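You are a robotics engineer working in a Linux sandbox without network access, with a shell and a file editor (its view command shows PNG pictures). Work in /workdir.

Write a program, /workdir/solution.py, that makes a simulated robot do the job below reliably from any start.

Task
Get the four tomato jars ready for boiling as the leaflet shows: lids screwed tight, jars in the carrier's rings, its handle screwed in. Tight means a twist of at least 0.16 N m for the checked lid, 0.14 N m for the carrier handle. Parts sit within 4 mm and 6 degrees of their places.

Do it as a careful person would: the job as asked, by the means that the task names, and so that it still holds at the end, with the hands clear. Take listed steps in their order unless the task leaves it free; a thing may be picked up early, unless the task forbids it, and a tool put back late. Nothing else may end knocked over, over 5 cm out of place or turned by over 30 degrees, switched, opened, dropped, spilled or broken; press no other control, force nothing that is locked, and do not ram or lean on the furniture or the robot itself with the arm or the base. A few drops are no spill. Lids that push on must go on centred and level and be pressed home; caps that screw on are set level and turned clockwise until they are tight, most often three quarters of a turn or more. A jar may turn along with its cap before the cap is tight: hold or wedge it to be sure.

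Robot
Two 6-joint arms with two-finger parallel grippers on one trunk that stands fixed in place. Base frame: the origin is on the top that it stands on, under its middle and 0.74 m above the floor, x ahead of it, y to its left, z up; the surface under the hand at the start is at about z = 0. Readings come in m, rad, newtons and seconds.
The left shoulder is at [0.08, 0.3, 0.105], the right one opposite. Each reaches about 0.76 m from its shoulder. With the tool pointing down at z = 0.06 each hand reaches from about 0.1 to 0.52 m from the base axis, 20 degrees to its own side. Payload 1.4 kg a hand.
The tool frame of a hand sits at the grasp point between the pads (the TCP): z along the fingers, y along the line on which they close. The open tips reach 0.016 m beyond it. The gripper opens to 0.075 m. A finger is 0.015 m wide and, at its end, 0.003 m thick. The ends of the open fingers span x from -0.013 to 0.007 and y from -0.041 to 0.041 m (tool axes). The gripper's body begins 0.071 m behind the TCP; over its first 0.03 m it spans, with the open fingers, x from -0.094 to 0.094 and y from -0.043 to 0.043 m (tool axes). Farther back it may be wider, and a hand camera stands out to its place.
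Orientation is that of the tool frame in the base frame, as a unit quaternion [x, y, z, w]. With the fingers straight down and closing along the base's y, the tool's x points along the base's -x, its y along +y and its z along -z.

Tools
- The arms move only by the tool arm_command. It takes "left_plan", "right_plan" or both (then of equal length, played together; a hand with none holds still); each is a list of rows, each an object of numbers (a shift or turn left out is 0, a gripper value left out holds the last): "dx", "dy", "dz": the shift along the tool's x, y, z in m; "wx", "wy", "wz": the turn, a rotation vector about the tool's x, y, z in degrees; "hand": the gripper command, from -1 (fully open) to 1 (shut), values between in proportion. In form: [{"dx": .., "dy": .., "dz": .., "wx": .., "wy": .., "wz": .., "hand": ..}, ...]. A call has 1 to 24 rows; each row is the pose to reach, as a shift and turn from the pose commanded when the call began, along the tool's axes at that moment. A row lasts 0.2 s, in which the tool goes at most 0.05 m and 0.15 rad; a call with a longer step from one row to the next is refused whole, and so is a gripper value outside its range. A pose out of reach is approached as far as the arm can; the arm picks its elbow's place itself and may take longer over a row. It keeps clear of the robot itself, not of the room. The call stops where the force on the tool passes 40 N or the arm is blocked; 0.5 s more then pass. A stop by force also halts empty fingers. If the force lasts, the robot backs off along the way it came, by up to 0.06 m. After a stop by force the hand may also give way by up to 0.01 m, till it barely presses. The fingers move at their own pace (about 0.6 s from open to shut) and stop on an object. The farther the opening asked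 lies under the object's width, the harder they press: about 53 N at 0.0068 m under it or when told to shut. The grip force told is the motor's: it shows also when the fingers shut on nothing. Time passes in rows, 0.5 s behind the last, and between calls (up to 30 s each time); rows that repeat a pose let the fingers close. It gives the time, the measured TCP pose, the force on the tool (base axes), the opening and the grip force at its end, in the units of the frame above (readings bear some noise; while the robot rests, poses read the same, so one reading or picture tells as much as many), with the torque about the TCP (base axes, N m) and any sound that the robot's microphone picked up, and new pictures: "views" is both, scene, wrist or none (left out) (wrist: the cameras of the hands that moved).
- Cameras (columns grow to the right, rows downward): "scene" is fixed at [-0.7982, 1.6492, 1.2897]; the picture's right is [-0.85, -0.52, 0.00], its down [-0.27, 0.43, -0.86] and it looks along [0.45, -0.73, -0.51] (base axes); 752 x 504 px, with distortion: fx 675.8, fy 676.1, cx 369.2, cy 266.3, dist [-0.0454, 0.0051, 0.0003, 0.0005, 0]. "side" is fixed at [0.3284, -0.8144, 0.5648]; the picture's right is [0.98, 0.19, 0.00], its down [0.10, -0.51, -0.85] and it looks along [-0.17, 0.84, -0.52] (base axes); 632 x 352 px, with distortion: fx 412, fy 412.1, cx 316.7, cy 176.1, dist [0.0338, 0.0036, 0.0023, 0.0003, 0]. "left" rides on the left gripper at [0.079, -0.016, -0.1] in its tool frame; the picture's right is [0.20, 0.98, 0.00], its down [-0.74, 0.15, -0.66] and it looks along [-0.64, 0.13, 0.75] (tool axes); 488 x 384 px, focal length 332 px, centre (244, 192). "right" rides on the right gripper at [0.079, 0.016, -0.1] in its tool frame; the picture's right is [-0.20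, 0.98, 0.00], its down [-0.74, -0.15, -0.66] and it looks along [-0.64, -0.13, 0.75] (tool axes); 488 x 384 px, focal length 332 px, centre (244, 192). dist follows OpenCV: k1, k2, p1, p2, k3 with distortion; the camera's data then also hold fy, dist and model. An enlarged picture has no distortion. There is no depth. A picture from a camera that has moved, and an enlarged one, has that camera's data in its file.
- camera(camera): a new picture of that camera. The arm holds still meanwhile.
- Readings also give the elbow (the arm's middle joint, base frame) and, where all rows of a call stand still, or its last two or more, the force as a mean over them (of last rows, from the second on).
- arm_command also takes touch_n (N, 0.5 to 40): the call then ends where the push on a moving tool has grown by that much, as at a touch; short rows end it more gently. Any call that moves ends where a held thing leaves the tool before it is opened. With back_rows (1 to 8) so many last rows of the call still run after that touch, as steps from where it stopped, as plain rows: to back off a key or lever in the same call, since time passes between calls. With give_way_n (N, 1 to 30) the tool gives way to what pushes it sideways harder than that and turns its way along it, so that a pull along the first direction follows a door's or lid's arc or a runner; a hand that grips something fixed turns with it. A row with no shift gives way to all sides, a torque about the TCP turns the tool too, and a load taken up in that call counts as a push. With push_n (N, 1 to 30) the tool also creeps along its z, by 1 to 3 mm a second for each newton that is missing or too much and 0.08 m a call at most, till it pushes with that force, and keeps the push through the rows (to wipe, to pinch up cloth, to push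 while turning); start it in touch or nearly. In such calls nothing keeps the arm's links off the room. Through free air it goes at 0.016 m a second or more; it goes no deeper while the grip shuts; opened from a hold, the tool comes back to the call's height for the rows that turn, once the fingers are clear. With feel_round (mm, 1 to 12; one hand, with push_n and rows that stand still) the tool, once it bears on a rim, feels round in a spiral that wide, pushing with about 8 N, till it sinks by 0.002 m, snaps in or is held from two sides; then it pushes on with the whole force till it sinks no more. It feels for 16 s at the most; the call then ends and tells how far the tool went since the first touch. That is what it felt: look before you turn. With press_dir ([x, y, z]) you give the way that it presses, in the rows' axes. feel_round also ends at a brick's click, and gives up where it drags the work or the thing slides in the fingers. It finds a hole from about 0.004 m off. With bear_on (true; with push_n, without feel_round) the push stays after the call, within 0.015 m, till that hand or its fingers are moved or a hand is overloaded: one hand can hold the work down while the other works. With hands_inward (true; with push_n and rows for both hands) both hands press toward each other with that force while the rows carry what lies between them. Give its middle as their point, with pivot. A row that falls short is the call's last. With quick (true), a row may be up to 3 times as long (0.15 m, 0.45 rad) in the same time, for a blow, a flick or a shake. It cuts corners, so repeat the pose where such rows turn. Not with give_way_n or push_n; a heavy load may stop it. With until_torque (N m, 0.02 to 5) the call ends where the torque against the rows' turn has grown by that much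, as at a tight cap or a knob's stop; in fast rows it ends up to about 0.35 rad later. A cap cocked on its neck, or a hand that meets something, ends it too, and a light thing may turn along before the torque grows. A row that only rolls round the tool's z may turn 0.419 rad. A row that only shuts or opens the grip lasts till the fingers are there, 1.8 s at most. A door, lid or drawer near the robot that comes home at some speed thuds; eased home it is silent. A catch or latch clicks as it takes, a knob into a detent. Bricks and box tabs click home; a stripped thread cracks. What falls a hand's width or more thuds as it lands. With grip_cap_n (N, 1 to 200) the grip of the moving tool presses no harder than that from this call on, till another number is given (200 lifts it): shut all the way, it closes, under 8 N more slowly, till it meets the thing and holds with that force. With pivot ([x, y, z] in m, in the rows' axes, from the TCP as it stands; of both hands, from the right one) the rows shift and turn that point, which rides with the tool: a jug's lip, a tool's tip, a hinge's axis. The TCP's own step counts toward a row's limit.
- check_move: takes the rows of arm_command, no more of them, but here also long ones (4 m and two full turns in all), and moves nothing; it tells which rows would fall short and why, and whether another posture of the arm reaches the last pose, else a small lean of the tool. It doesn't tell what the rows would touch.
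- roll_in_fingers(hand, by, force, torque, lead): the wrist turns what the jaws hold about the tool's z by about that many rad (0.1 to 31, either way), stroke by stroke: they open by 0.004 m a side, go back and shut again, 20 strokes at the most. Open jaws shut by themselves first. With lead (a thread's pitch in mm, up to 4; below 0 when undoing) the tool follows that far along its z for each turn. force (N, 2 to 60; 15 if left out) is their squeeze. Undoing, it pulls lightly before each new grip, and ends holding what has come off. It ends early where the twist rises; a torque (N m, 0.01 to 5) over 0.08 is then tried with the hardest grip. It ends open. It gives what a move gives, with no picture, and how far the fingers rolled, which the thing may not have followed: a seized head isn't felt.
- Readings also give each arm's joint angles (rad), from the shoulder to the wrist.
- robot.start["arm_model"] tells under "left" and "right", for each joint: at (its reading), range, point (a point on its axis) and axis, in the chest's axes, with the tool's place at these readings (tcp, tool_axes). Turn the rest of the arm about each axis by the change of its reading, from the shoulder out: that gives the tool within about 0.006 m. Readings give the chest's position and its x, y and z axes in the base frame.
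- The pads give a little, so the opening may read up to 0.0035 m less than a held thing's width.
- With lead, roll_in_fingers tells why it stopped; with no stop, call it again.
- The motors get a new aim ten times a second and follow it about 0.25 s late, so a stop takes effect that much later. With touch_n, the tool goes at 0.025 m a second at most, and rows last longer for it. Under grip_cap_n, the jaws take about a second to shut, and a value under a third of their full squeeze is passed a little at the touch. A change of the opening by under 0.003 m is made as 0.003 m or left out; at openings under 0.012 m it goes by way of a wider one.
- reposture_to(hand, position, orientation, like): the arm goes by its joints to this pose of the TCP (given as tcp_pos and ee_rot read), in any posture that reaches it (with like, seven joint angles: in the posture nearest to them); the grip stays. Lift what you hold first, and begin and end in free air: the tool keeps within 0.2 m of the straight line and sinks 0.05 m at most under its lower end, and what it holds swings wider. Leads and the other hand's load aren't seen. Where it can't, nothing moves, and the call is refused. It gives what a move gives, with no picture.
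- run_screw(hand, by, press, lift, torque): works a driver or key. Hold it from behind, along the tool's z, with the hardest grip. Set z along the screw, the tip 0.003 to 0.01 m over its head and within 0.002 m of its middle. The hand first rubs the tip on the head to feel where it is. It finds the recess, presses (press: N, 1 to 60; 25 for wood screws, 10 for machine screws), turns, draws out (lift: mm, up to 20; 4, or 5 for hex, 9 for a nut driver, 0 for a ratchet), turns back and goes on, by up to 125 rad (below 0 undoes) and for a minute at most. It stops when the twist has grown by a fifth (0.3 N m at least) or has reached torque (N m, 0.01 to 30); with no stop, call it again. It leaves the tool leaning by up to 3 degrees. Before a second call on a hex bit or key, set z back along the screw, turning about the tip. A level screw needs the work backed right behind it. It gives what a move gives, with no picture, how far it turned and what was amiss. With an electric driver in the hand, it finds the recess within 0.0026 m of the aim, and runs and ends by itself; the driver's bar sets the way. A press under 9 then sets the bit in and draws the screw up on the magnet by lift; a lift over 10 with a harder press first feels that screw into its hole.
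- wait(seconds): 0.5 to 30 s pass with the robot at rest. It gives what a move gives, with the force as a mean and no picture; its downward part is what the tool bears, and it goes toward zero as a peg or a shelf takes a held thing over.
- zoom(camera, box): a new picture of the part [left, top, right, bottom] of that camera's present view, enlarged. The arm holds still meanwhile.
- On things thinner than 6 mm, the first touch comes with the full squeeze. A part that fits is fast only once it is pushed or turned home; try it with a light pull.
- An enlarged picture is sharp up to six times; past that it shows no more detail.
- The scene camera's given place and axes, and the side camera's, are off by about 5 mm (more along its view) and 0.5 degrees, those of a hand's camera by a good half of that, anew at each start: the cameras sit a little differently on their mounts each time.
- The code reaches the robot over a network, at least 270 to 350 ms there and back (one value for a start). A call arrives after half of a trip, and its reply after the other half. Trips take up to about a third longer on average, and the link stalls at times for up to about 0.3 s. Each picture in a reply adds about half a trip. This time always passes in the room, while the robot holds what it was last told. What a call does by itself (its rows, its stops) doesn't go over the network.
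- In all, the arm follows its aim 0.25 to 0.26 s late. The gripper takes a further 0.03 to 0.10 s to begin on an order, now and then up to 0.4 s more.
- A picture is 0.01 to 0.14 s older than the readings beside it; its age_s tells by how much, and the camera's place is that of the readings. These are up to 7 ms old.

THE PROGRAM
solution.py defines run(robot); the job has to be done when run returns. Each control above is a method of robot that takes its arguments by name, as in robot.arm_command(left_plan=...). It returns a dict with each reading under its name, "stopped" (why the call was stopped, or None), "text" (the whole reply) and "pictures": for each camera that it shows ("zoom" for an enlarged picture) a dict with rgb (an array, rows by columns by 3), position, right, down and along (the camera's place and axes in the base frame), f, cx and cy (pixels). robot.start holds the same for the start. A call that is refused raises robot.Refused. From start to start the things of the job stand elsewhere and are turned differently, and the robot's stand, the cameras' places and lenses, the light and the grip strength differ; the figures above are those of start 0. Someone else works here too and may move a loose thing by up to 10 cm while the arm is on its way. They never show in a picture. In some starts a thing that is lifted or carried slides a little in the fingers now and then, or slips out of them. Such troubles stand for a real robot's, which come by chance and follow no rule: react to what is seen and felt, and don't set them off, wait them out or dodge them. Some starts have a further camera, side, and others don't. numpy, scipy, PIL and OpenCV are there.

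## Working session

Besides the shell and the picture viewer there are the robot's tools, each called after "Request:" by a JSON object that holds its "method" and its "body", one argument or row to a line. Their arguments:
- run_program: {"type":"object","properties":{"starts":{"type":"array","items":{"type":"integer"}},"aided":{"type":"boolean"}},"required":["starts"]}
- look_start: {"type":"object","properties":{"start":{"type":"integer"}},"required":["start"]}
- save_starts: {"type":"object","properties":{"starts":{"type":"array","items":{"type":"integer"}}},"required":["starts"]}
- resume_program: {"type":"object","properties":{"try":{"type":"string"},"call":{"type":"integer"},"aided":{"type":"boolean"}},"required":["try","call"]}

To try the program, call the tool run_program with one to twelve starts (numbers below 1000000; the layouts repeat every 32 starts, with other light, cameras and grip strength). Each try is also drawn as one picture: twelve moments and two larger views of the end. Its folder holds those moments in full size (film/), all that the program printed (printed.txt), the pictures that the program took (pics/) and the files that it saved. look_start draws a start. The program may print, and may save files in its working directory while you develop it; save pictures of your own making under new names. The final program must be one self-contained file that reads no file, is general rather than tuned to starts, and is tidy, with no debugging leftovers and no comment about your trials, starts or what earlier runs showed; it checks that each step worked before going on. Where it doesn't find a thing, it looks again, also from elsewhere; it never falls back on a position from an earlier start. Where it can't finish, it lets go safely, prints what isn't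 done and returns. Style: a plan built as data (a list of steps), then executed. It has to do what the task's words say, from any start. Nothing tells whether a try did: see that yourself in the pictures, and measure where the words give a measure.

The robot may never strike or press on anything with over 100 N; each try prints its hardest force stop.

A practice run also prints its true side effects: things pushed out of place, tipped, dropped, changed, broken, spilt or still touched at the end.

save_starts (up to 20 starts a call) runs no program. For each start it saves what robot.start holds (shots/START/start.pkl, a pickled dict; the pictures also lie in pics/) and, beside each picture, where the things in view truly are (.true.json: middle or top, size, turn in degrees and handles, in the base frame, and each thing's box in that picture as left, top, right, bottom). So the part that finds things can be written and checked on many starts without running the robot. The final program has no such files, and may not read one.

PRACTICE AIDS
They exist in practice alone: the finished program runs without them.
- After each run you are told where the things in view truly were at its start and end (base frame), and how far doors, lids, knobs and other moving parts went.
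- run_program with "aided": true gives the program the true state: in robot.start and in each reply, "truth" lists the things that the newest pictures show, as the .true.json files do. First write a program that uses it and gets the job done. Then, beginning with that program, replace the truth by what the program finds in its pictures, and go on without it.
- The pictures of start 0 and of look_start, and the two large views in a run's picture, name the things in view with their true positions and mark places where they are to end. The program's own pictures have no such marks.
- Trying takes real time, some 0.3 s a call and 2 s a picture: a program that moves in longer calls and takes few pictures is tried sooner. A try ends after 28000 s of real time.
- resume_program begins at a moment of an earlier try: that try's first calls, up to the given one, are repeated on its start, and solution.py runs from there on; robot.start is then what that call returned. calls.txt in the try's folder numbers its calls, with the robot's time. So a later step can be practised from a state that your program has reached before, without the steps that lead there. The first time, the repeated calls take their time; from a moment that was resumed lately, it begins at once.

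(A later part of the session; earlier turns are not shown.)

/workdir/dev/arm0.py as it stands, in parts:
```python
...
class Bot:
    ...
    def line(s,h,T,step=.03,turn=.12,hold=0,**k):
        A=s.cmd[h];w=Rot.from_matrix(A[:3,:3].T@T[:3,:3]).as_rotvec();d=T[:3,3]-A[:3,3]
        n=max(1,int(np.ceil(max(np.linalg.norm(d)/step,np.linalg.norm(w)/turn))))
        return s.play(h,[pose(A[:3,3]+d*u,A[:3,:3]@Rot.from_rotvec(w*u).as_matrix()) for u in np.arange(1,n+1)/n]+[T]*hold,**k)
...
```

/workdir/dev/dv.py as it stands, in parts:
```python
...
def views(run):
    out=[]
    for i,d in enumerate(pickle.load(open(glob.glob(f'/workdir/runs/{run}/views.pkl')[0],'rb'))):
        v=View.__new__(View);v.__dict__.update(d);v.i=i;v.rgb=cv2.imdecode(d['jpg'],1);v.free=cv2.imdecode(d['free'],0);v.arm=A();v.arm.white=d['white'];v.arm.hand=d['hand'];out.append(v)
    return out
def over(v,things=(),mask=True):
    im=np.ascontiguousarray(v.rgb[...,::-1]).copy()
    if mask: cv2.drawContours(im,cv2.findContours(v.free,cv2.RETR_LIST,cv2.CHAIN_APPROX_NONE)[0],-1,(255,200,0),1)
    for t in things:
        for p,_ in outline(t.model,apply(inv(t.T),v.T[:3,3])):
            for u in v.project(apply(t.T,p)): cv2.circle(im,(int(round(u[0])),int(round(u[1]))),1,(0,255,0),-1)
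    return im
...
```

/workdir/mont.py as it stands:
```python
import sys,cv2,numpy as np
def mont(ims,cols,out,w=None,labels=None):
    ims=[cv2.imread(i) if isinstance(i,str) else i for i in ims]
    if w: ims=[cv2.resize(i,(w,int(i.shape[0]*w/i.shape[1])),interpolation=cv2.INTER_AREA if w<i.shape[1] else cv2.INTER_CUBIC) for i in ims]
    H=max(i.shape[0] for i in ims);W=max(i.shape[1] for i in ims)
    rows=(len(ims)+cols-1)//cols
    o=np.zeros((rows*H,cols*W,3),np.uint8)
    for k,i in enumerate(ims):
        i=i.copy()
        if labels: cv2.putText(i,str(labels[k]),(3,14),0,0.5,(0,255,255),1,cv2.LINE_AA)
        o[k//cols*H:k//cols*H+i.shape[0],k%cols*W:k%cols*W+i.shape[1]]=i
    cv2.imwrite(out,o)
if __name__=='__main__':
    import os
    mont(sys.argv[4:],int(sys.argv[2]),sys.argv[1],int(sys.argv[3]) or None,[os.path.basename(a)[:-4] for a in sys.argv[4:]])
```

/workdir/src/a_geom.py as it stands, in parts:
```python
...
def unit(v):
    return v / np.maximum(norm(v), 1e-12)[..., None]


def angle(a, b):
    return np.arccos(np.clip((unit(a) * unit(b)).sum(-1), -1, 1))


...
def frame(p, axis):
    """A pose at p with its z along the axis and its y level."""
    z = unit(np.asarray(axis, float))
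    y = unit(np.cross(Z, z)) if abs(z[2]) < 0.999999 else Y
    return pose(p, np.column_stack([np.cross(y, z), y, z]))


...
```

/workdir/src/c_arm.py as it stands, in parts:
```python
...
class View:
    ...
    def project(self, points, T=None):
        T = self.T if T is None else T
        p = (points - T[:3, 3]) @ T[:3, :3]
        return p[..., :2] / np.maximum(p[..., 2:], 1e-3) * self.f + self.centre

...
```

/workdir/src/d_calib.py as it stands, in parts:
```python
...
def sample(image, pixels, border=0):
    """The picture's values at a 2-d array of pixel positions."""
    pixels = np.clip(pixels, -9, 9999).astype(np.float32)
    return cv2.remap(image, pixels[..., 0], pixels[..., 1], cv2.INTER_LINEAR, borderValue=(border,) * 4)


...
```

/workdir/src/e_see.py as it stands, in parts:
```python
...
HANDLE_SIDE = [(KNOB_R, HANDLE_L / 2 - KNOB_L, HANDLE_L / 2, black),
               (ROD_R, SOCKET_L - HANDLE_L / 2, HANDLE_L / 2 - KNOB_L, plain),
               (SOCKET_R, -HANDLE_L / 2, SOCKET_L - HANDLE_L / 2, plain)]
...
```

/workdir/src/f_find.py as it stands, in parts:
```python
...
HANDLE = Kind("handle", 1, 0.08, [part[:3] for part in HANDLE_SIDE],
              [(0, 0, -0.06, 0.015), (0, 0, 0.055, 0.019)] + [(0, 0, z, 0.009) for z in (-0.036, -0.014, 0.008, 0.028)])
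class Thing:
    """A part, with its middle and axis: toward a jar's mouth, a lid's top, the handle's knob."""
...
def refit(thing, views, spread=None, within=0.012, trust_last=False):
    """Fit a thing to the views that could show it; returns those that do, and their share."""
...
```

View /workdir/v/a.png

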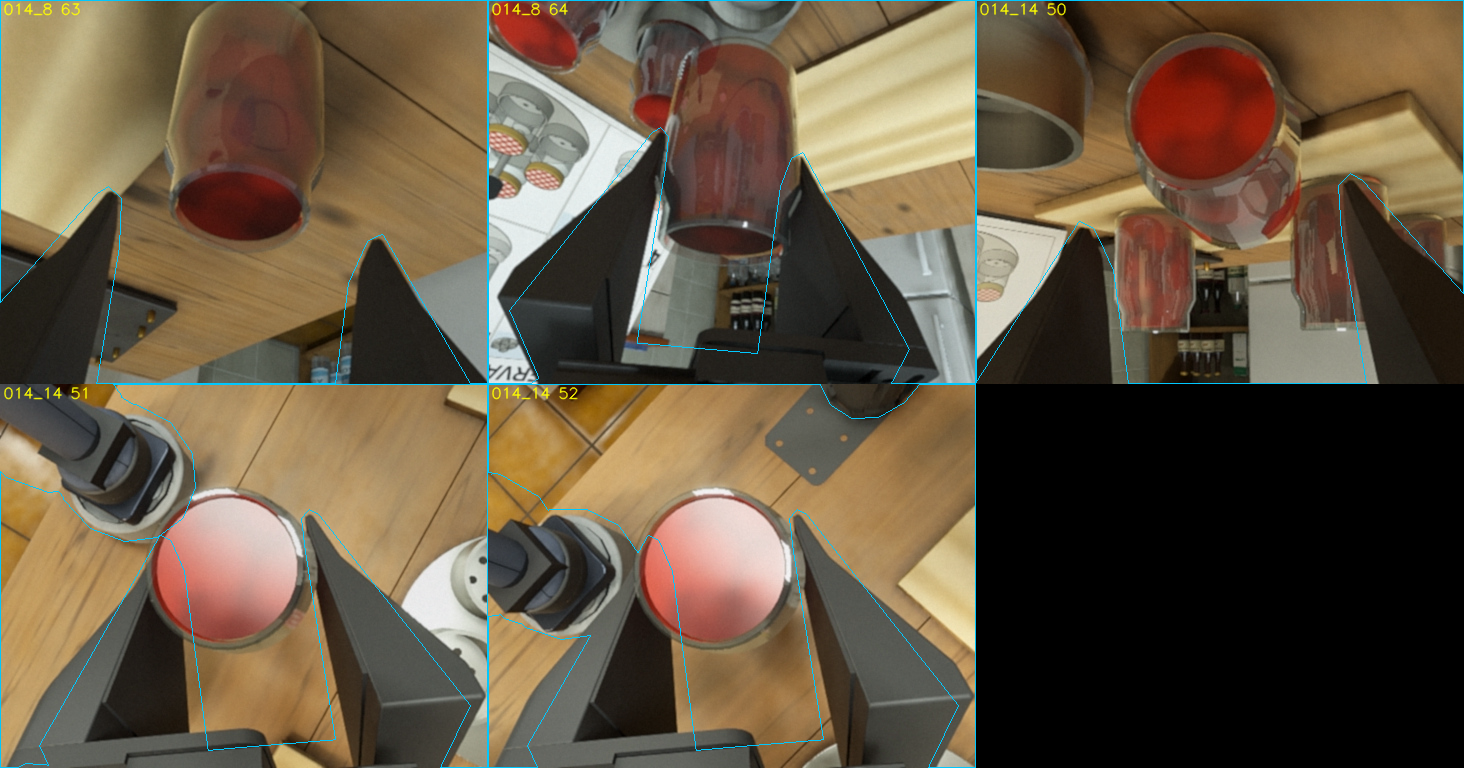

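```bash
cd /workdir; grep -n "stroke\|STEP\|TROUBLE\|confirm" runs/014_start15/notes.txt | cut -c1-170 | sed -n 8,60p; grep -n "inspect handle\|found handle\|mouth" runs/014_start*/notes.txt | cut -c1-190; cat runs/014_start15/printed.txt | tail -5; ls runs/014_start15
```

```text
47: 335.3 c175 v61 STEP stand jar 4 in its ring
57: 388.5 c203 v67 confirm jar[239 102  51] t0 h151 err[-0.3 -0.5  0.6] tt0 ty-108 True [-0.8  0.3  0.6]
58: 388.5 c203 v67 STEP set lid 1 on its jar
68: 441.4 c233 v73 confirm lid[330  34  89] t2 h111 err[ 1.  -0.2 -1.6] tt0 ty41 True [-0.5  0.  -1.6]
69: 441.4 c233 v73 STEP screw lid 1 tight
70: 441.4 c233 v73 strokes left 0 124
72: 463.8 c240 v73 stroke l[330.3  36.8  95.9] F[ 1.9 -4.5 14.2] M0.07 w52.2 g52 123 None
74: 482.6 c248 v73 stroke l[327.7  38.7  88.4] F[ 2.5 -4.2 33.5] M0.13 w52.4 g52 123 None
76: 495.5 c254 v73 stroke l[324.9  32.9  95.7] F[ 4.2 -1.3 15.5] M-0.04 w52.0 g52 17 stopped in row 4 (left hand): the torque grew by the amount 
78: 506.6 c260 v73 stroke l[324.8  33.7  96.5] F[ 4.  -0.2 16.6] M-0.07 w52.7 g52 21 stopped in row 5 (left hand): the torque grew by the amount 
80: 520.4 c265 v73 stroke l[328.6  40.   84.2] F[-1.8 -2.  29.4] M0.19 w52.0 g50 123 None
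82: 533.7 c272 v73 stroke l[324.2  31.7  96.3] F[ 2.   0.  13.4] M-0.06 w52.4 g52 11 stopped in row 3 (left hand): the torque grew by the amount 
84: 551.4 c280 v73 stroke l[328.9  41.4  86.4] F[ 0.5 -2.8 30.2] M0.17 w52.7 g52 122 None
86: 564.7 c286 v73 stroke l[322.9  32.5  96.5] F[ 4.9 -1.8 16.8] M-0.12 w52.7 g52 16 stopped in row 4 (left hand): the torque grew by the amount 
88: 575.5 c293 v73 stroke l[326.2  32.5  96.3] F[ 3.5 -0.8 15.2] M-0.07 w52.2 g52 11 stopped in row 3 (left hand): the torque grew by the amount 
89: 579.6 c296 v73 STEP set lid 2 on its jar
101: 646.1 c326 v79 confirm lid[251  23  90] t1 h48 err[ 1.6 -1.  -0.6] tt0 ty-131 True [ 1.4  0.1 -0.6]
102: 646.1 c326 v79 STEP screw lid 2 tight
103: 646.1 c326 v79 strokes left 0 124
105: 670.5 c336 v79 stroke l[254.6  24.4  97. ] F[-3.9  3.2 10.5] M0.10 w52.2 g51 123 None
107: 689.0 c344 v79 stroke l[256.3  25.3  86.7] F[-5.2 -1.9 30.6] M0.06 w52.2 g51 124 None
109: 708.1 c350 v79 stroke l[256.5  25.9  91.2] F[-2.6  2.8 12.1] M-0.08 w52.2 g51 105 stopped in row 21 (left hand): the torque grew by the amount
111: 724.2 c356 v79 stroke l[254.7  30.5  90.7] F[-0.2  0.  12.8] M-0.02 w52.4 g52 64 stopped in row 13 (left hand): the force on the tool passed 
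113: 742.7 c362 v79 stroke l[257.   25.5  94. ] F[-3.3  1.8 13.1] M0.03 w52.2 g51 121 stopped in row 22 (left hand): the torque grew by the amount
115: 763.3 c370 v79 stroke l[258.   23.9  96.8] F[-3.8  3.7 13.4] M-0.08 w52.4 g52 120 stopped in row 22 (left hand): the torque grew by the amount
117: 782.4 c376 v79 stroke l[257.2  26.9  88.2] F[-4.4  0.  31. ] M0.19 w52.0 g52 122 None
119: 802.2 c383 v79 stroke l[255.6  26.8  88.9] F[-6.7 -0.6 30.2] M0.29 w52.0 g52 122 None
121: 822.3 c390 v79 stroke l[255.6  26.7  90.6] F[-7.3  3.  28.2] M0.20 w52.4 g52 122 None
123: 841.9 c396 v79 stroke l[256.5  25.4  96.9] F[-3.8  1.4 14.1] M0.02 w52.4 g52 121 stopped in row 22 (left hand): the torque grew by the amount
125: 859.9 c401 v79 stroke l[257.9  24.2  96.1] F[-3.8  2.3 13.7] M-0.02 w52.0 g51 121 stopped in row 22 (left hand): the torque grew by the amount
127: 878.9 c407 v79 stroke l[256.5  27.5  91.5] F[-5.3 -0.5 30.6] M0.23 w52.2 g52 122 None
129: 899.7 c415 v79 stroke l[257.3  25.4  95.6] F[-4.6  2.9 13.8] M-0.17 w52.2 g51 101 stopped in row 20 (left hand): the torque grew by the amount
130: 905.9 c418 v79 TROUBLE the lid turns on and on
135:1005.8 c472 v103 STEP screw lid 2 tight
136:1005.8 c472 v103 strokes left 0 124
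138:1031.9 c480 v103 stroke l[258.   27.3  85.8] F[-4.9 -1.1 31.2] M0.23 w52.2 g51 122 None
140:1052.1 c487 v103 stroke l[255.7  28.2  87.7] F[-6.5  0.9 26.4] M0.29 w52.4 g51 122 None
142:1070.6 c493 v103 stroke l[257.4  25.2  91.3] F[-3.2  2.8 12.3] M-0.03 w52.0 g50 117 stopped in row 22 (left hand): the torque grew by the amount
144:1089.3 c499 v103 stroke l[257.7  24.7  96.8] F[-2.6  2.8 13.1] M-0.08 w52.2 g52 116 stopped in row 22 (left hand): the torque grew by the amount
146:1108.8 c505 v103 stroke l[256.6  26.9  87. ] F[-5.9 -1.3 29.1] M0.20 w52.2 g51 122 None
148:1128.9 c512 v103 stroke l[256.5  27.4  97.2] F[-3.   2.1 13.8] M-0.05 w52.4 g52 95 stopped in row 18 (left hand): the torque grew by the amount
150:1146.4 c518 v103 stroke l[254.3  27.4  92.5] F[-7.9  0.4 29.7] M0.22 w52.2 g52 122 None
152:1166.7 c524 v103 stroke l[255.1  27.2  90.4] F[-6.7  1.  29.8] M0.29 w52.4 g52 122 None
154:1186.5 c530 v103 stroke l[257.5  25.2  96.3] F[-3.7  3.6 14.2] M-0.03 w52.0 g52 121 stopped in row 22 (left hand): the torque grew by the amount
156:1203.6 c535 v103 stroke l[256.3  28.1  92.2] F[-5.3 -2.  31.9] M0.22 w52.2 g52 122 None
158:1223.7 c542 v103 stroke l[257.6  25.2  94.6] F[-2.7  2.6 14.3] M-0.07 w52.4 g51 110 stopped in row 21 (left hand): the torque grew by the amount
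160:1242.2 c548 v103 stroke l[257.1  27.9  87.6] F[-8.3  1.3 27.2] M0.17 w52.2 g52 122 None
162:1261.8 c554 v103 stroke l[256.3  25.8  93.3] F[-3.2  2.  13.4] M0.01 w52.2 g52 121 stopped in row 22 (left hand): the torque grew by the amount
163:1268.9 c557 v103 TROUBLE the lid turns on and on
runs/014_start14/notes.txt:7: 179.0 c90 v40 inspect handle[ 375 -325   20] t84 h31 err[ 0.7  0.4 -0.3] tt83 ty-76 2 2 0.43
runs/014_start14/notes.txt:8: 179.0 c90 v40 found handle[ 375 -325   20] t84 h31 err[ 0.7  0.4 -0.3] tt83 ty-76 0.54
runs/014_start14/notes.txt:10: 195.1 c97 v43 mouth jar[251 135  30] t90 h-119 err[-0.7 -2.4  2.2] tt90 ty152 0.16 0.71
runs/014_start15/notes.txt:9: 184.3 c91 v40 inspect handle[ 368 -228   14] t93 h-75 err[-0.5  0.6 -5.2] tt93 ty-146 2 2 0.41
runs/014_start15/notes.txt:10: 184.3 c91 v40 found handle[ 368 -228   14] t93 h-75 err[-0.5  0.6 -5.2] tt93 ty-146 0.47
runs/014_start15/notes.txt:133:1005.8 c472 v103 inspect handle[ 369 -229   15] t92 h-76 err[ 1.4  0.  -3.9] tt93 ty-146 2 2 0.31
runs/014_start15/notes.txt:134:1005.8 c472 v103 found handle[ 369 -229   15] t92 h-76 err[ 1.4  0.  -3.9] tt93 ty-146 0.46
runs/014_start15/notes.txt:166:1368.3 c611 v127 inspect handle[ 370 -229   16] t93 h-76 err[ 1.9 -0.1 -2.7] tt93 ty-146 2 2 0.36
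runs/014_start15/notes.txt:167:1368.3 c611 v127 found handle[ 370 -229   16] t93 h-76 err[ 1.9 -0.1 -2.7] tt93 ty-146 0.45
runs/014_start22/notes.txt:8: 162.5 c85 v38 found handle[ 383 -258   21] t89 h-179 err[ 0.6  1.2 -2.5] tt88 ty1 0.61
runs/014_start22/notes.txt:18: 356.3 c177 v80 inspect handle[ 383 -259   21] t92 h-180 err[ 1.3 -0.4 -3. ] tt88 ty1 2 2 0.33
runs/014_start22/notes.txt:19: 356.3 c177 v80 found handle[ 383 -259   21] t92 h-180 err[ 1.3 -0.4 -3. ] tt88 ty1 0.44
runs/014_start8/notes.txt:9: 183.5 c90 v40 inspect handle[334 -11  19] t92 h-101 err[ 0.4 -0.6 -4.6] tt88 ty79 2 2 0.43
runs/014_start8/notes.txt:10: 183.5 c90 v40 found handle[334 -11  19] t92 h-101 err[ 0.4 -0.6 -4.6] tt88 ty79 0.41
Trying to screw lid 2 tight: the lid turns on and on.
Trying to screw lid 2 tight: the lid turns on and on.
Not done from: screw lid 2 tight
t 1373 cpu 31
calls.txt
film
film.png
log.pkl
notes.txt
pics
printed.txt
solution.py
state_0.0.pkl
state_1005.8.pkl
state_1368.3.pkl
state_194.5.pkl
state_244.0.pkl
state_285.2.pkl
state_335.3.pkl
state_388.5.pkl
state_441.4.pkl
state_579.6.pkl
state_646.1.pkl
views.pkl
```

View /workdir/start0/pics/000_side.png

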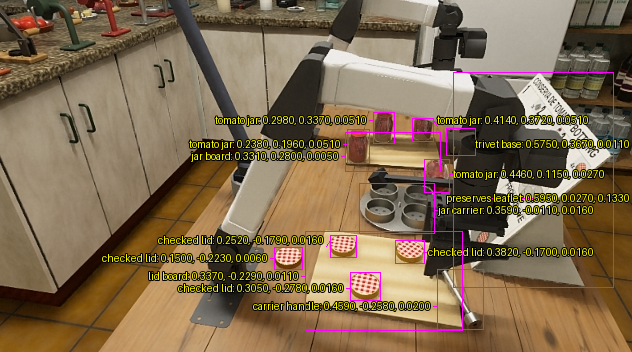

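```bash
cd /workdir/dev; cat > t36.py <<'E'
from dv import *
ims=[];lab=[]
for run,ns,at,tilt,h in [('014_start15',(38,39),(368,-228,14),93,-75),('014_start8',(38,39),(334,-11,19),92,-101),('014_start14',(38,39),(375,-325,20),84,31)]:
    V=views(run);vs=[V[n] for n in ns]
    t=Thing(HANDLE,frame(np.array(at)/1e3,rot(2,rad(h))@rot(1,rad(tilt))@Z))
    tr=[x for x in vs[0].truth if 'handle' in x['name']];print(tr)
    for v in vs: ims.append(over(v,[t],False));lab.append(run)
mont(ims,3,'/workdir/v/a.png',488,lab)
E
python3 t36.py
```

```text
[{'name': 'carrier handle', 'centre': [0.368, -0.229, 0.019], 'size': [0.032, 0.032, 0.138], 'yaw': -146.0, 'tilt': 93, 'foot_top_z': [-0.003, 0.041]}]
[{'name': 'carrier handle', 'centre': [0.334, -0.01, 0.024], 'size': [0.032, 0.032, 0.138], 'yaw': 79.0, 'tilt': 88, 'foot_top_z': [0.005, 0.043]}]
[{'name': 'carrier handle', 'centre': [0.374, -0.325, 0.02], 'size': [0.032, 0.032, 0.138], 'yaw': -76.0, 'tilt': 83, 'foot_top_z': [-0.01, 0.05]}]
```

View /workdir/v/a.png

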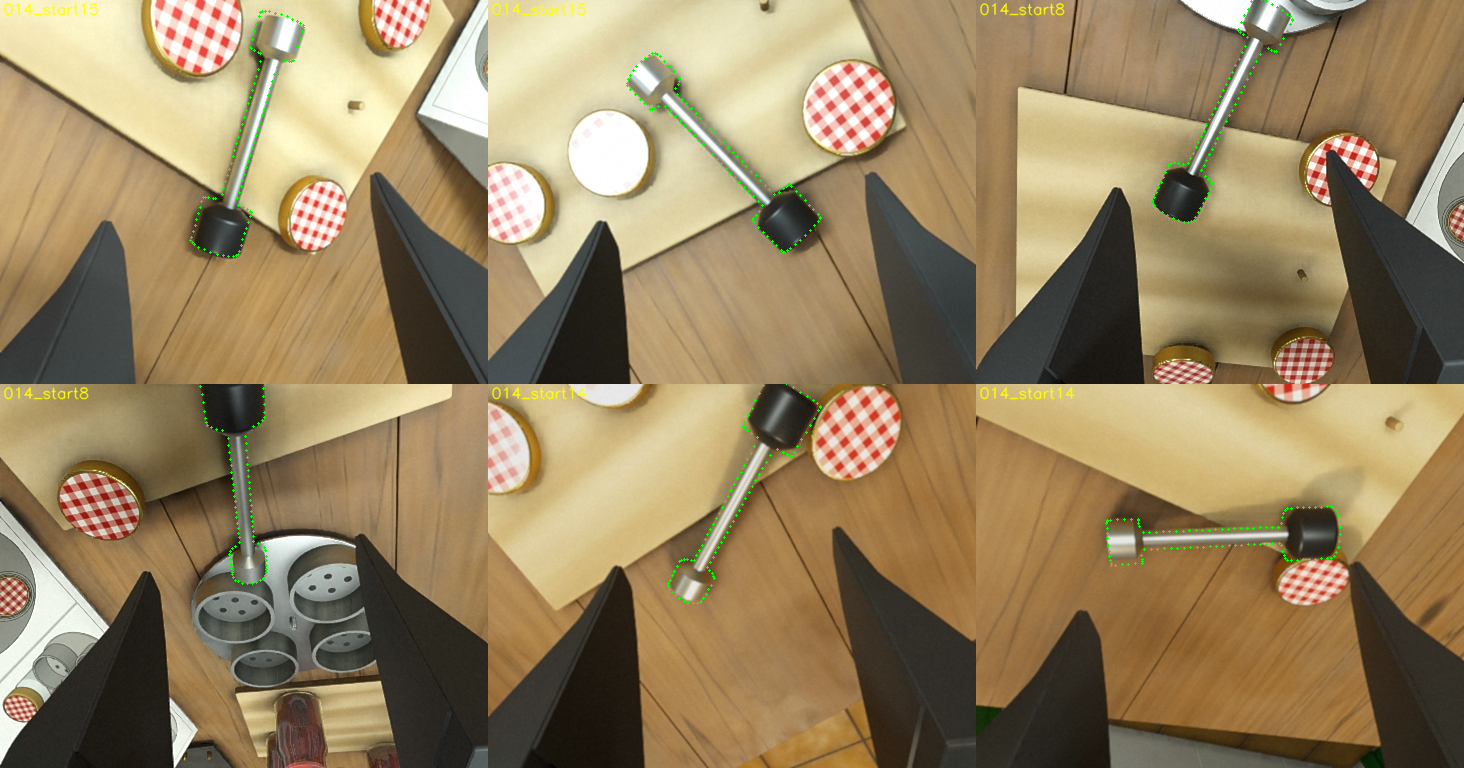

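```bash
cd /workdir/dev; cat > t37.py <<'E'
from dv import *
ims=[];lab=[]
for run,ns,at,tilt,h in [('014_start15',(38,39),(368,-229,19),93,-75),('014_start14',(39,),(374,-325,20),83,31)]:
    V=views(run)
    for n in ns:
        v=V[n];T=frame(np.array(at)/1e3,rot(2,rad(h))@rot(1,rad(tilt))@Z)
        eye=unit(v.T[:3,3]-T[:3,3]);side=unit(np.cross(T[:3,2],eye))
        s,u=np.meshgrid(np.arange(-80,80,0.125)/1e3,np.arange(-20,20,0.125)/1e3)
        im=sample(v.rgb,v.project(T[:3,3]+s[...,None]*T[:3,2]+u[...,None]*side))[...,::-1].copy()
        for k in range(-80,80,10): cv2.line(im,((k+80)*8,0),((k+80)*8,12),(0,255,0),1);cv2.putText(im,str(k),((k+80)*8+2,24),0,0.4,(0,255,0))
        for k in range(-20,20,4): cv2.line(im,(0,(k+20)*8),(14,(k+20)*8),(0,255,0),1)
        ims.append(im);print(np.degrees(angle(eye,T[:3,2])))
cv2.imwrite('/workdir/v/a.png',np.vstack(ims))
E
python3 t37.py
```

```text
91.69391481016179
84.0278167831264
98.42839497720843
```

View /workdir/v/a.png

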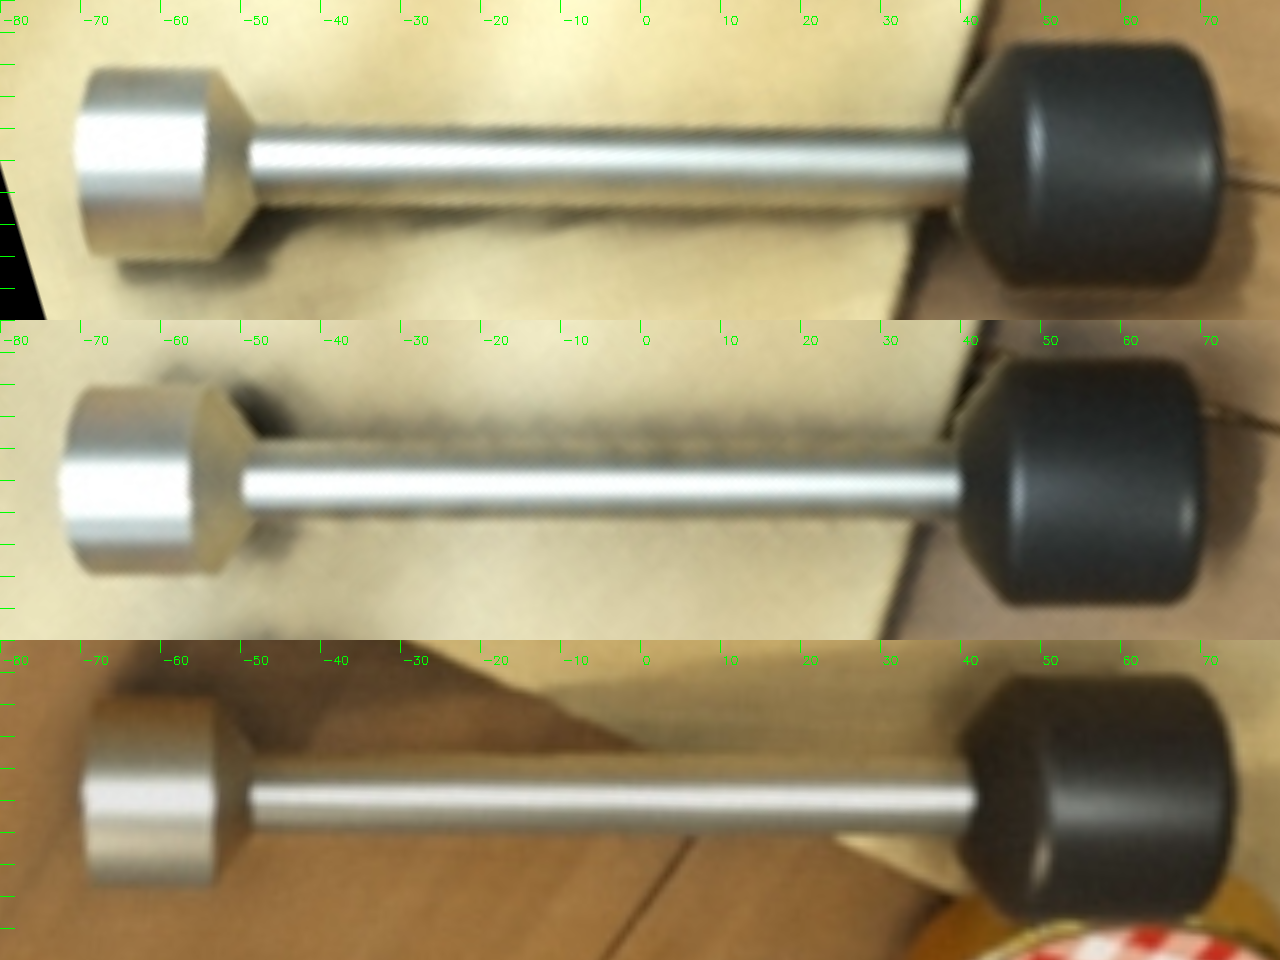

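```bash
cd /workdir/dev; cat > t38.py <<'E'
from dv import *
import f_find
D=[('014_start15',(38,39),(368,-229,19),93,-75),('014_start8',(38,39),(334,-10,24),88,-101),('014_start14',(38,39),(374,-325,20),83,31),('014_start22',(78,79),(382,-259,24),88,-179),('014_start15',(101,102),(368,-229,19),93,-75),('014_start15',(125,126),(368,-229,19),93,-75)]
VV={r:views(r) for r in set(d[0] for d in D)}
for M in [HANDLE_SIDE,[(0.0152,0.045,0.068,black),(0.0033,-0.048,0.040,plain),(0.0098,-0.069,-0.053,plain)],[(0.0152,0.043,0.068,black),(0.0033,-0.048,0.040,plain),(0.0098,-0.069,-0.052,plain)],[(0.015,0.043,0.0685,black),(0.003,-0.048,0.038,plain),(0.009,-0.069,-0.053,plain)]]:
    f_find.HANDLE_SIDE=M;print()
    for run,ns,at,tilt,h in D:
        vs=[VV[run][n] for n in ns];at=np.array(at)/1e3
        t=Thing(HANDLE,frame(at+[0.002,-0.002,-0.003],rot(2,rad(h+2))@rot(1,rad(90))@Z))
        g,s=refit(t,vs);print((t.at-at)*1e3,round(np.degrees(angle(t.T[:3,2],Z))-tilt,1),round(np.degrees(np.arctan2(t.T[1,2],t.T[0,2])),1),len(g),round(s,2))
E
python3 t38.py
```

```text
[-0.48  0.32 -5.11] -0.0 -75.1 2 0.44
[ 0.76 -0.56 -5.86] 3.5 -101.1 2 0.45
[ 0.35  0.1  -0.8 ] 0.7 30.7 2 0.43
[ 1.45 -0.66 -3.24] 4.7 -179.9 2 0.35
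[ 1.55 -0.2  -3.89] -0.6 -75.8 2 0.33
[-1.79  0.88 -5.12] -5.0 -74.6 2 0.3

[-1.15 -0.41  2.7 ] 1.0 -74.9 2 0.56
[-0.54  1.46  1.97] 0.9 -100.8 2 0.57
[ 0.04 -0.09  0.73] 1.0 31.0 2 0.59
[1.6  1.12 1.36] 1.3 -178.7 2 0.59
[-0.48 -0.79  2.01] 0.9 -75.3 2 0.52
[-0.48 -1.14  2.19] 1.3 -75.1 2 0.53

[-0.31  0.24  0.38] 1.0 -74.9 2 0.54
[-0.64  0.68  0.97] 2.0 -100.8 2 0.55
[-0.22 -0.02  1.17] 0.8 31.0 2 0.56
[1.42 1.28 1.08] 2.7 -178.5 2 0.56
[-0.55 -0.53  1.3 ] 0.1 -75.2 2 0.52
[-0.53 -0.49  1.06] 0.4 -74.9 2 0.5

[-0.39  0.98 -1.66] 1.2 -74.9 2 0.55
[-0.62  1.06  1.38] 2.7 -100.7 2 0.52
[0.64 0.45 0.73] 2.1 30.7 2 0.57
[1.99 1.24 0.34] 3.2 -178.3 2 0.56
[-0.74 -0.85  0.4 ] 1.6 -75.3 2 0.5
[-0.79 -1.18 -0.82] 1.9 -75.3 2 0.51
```

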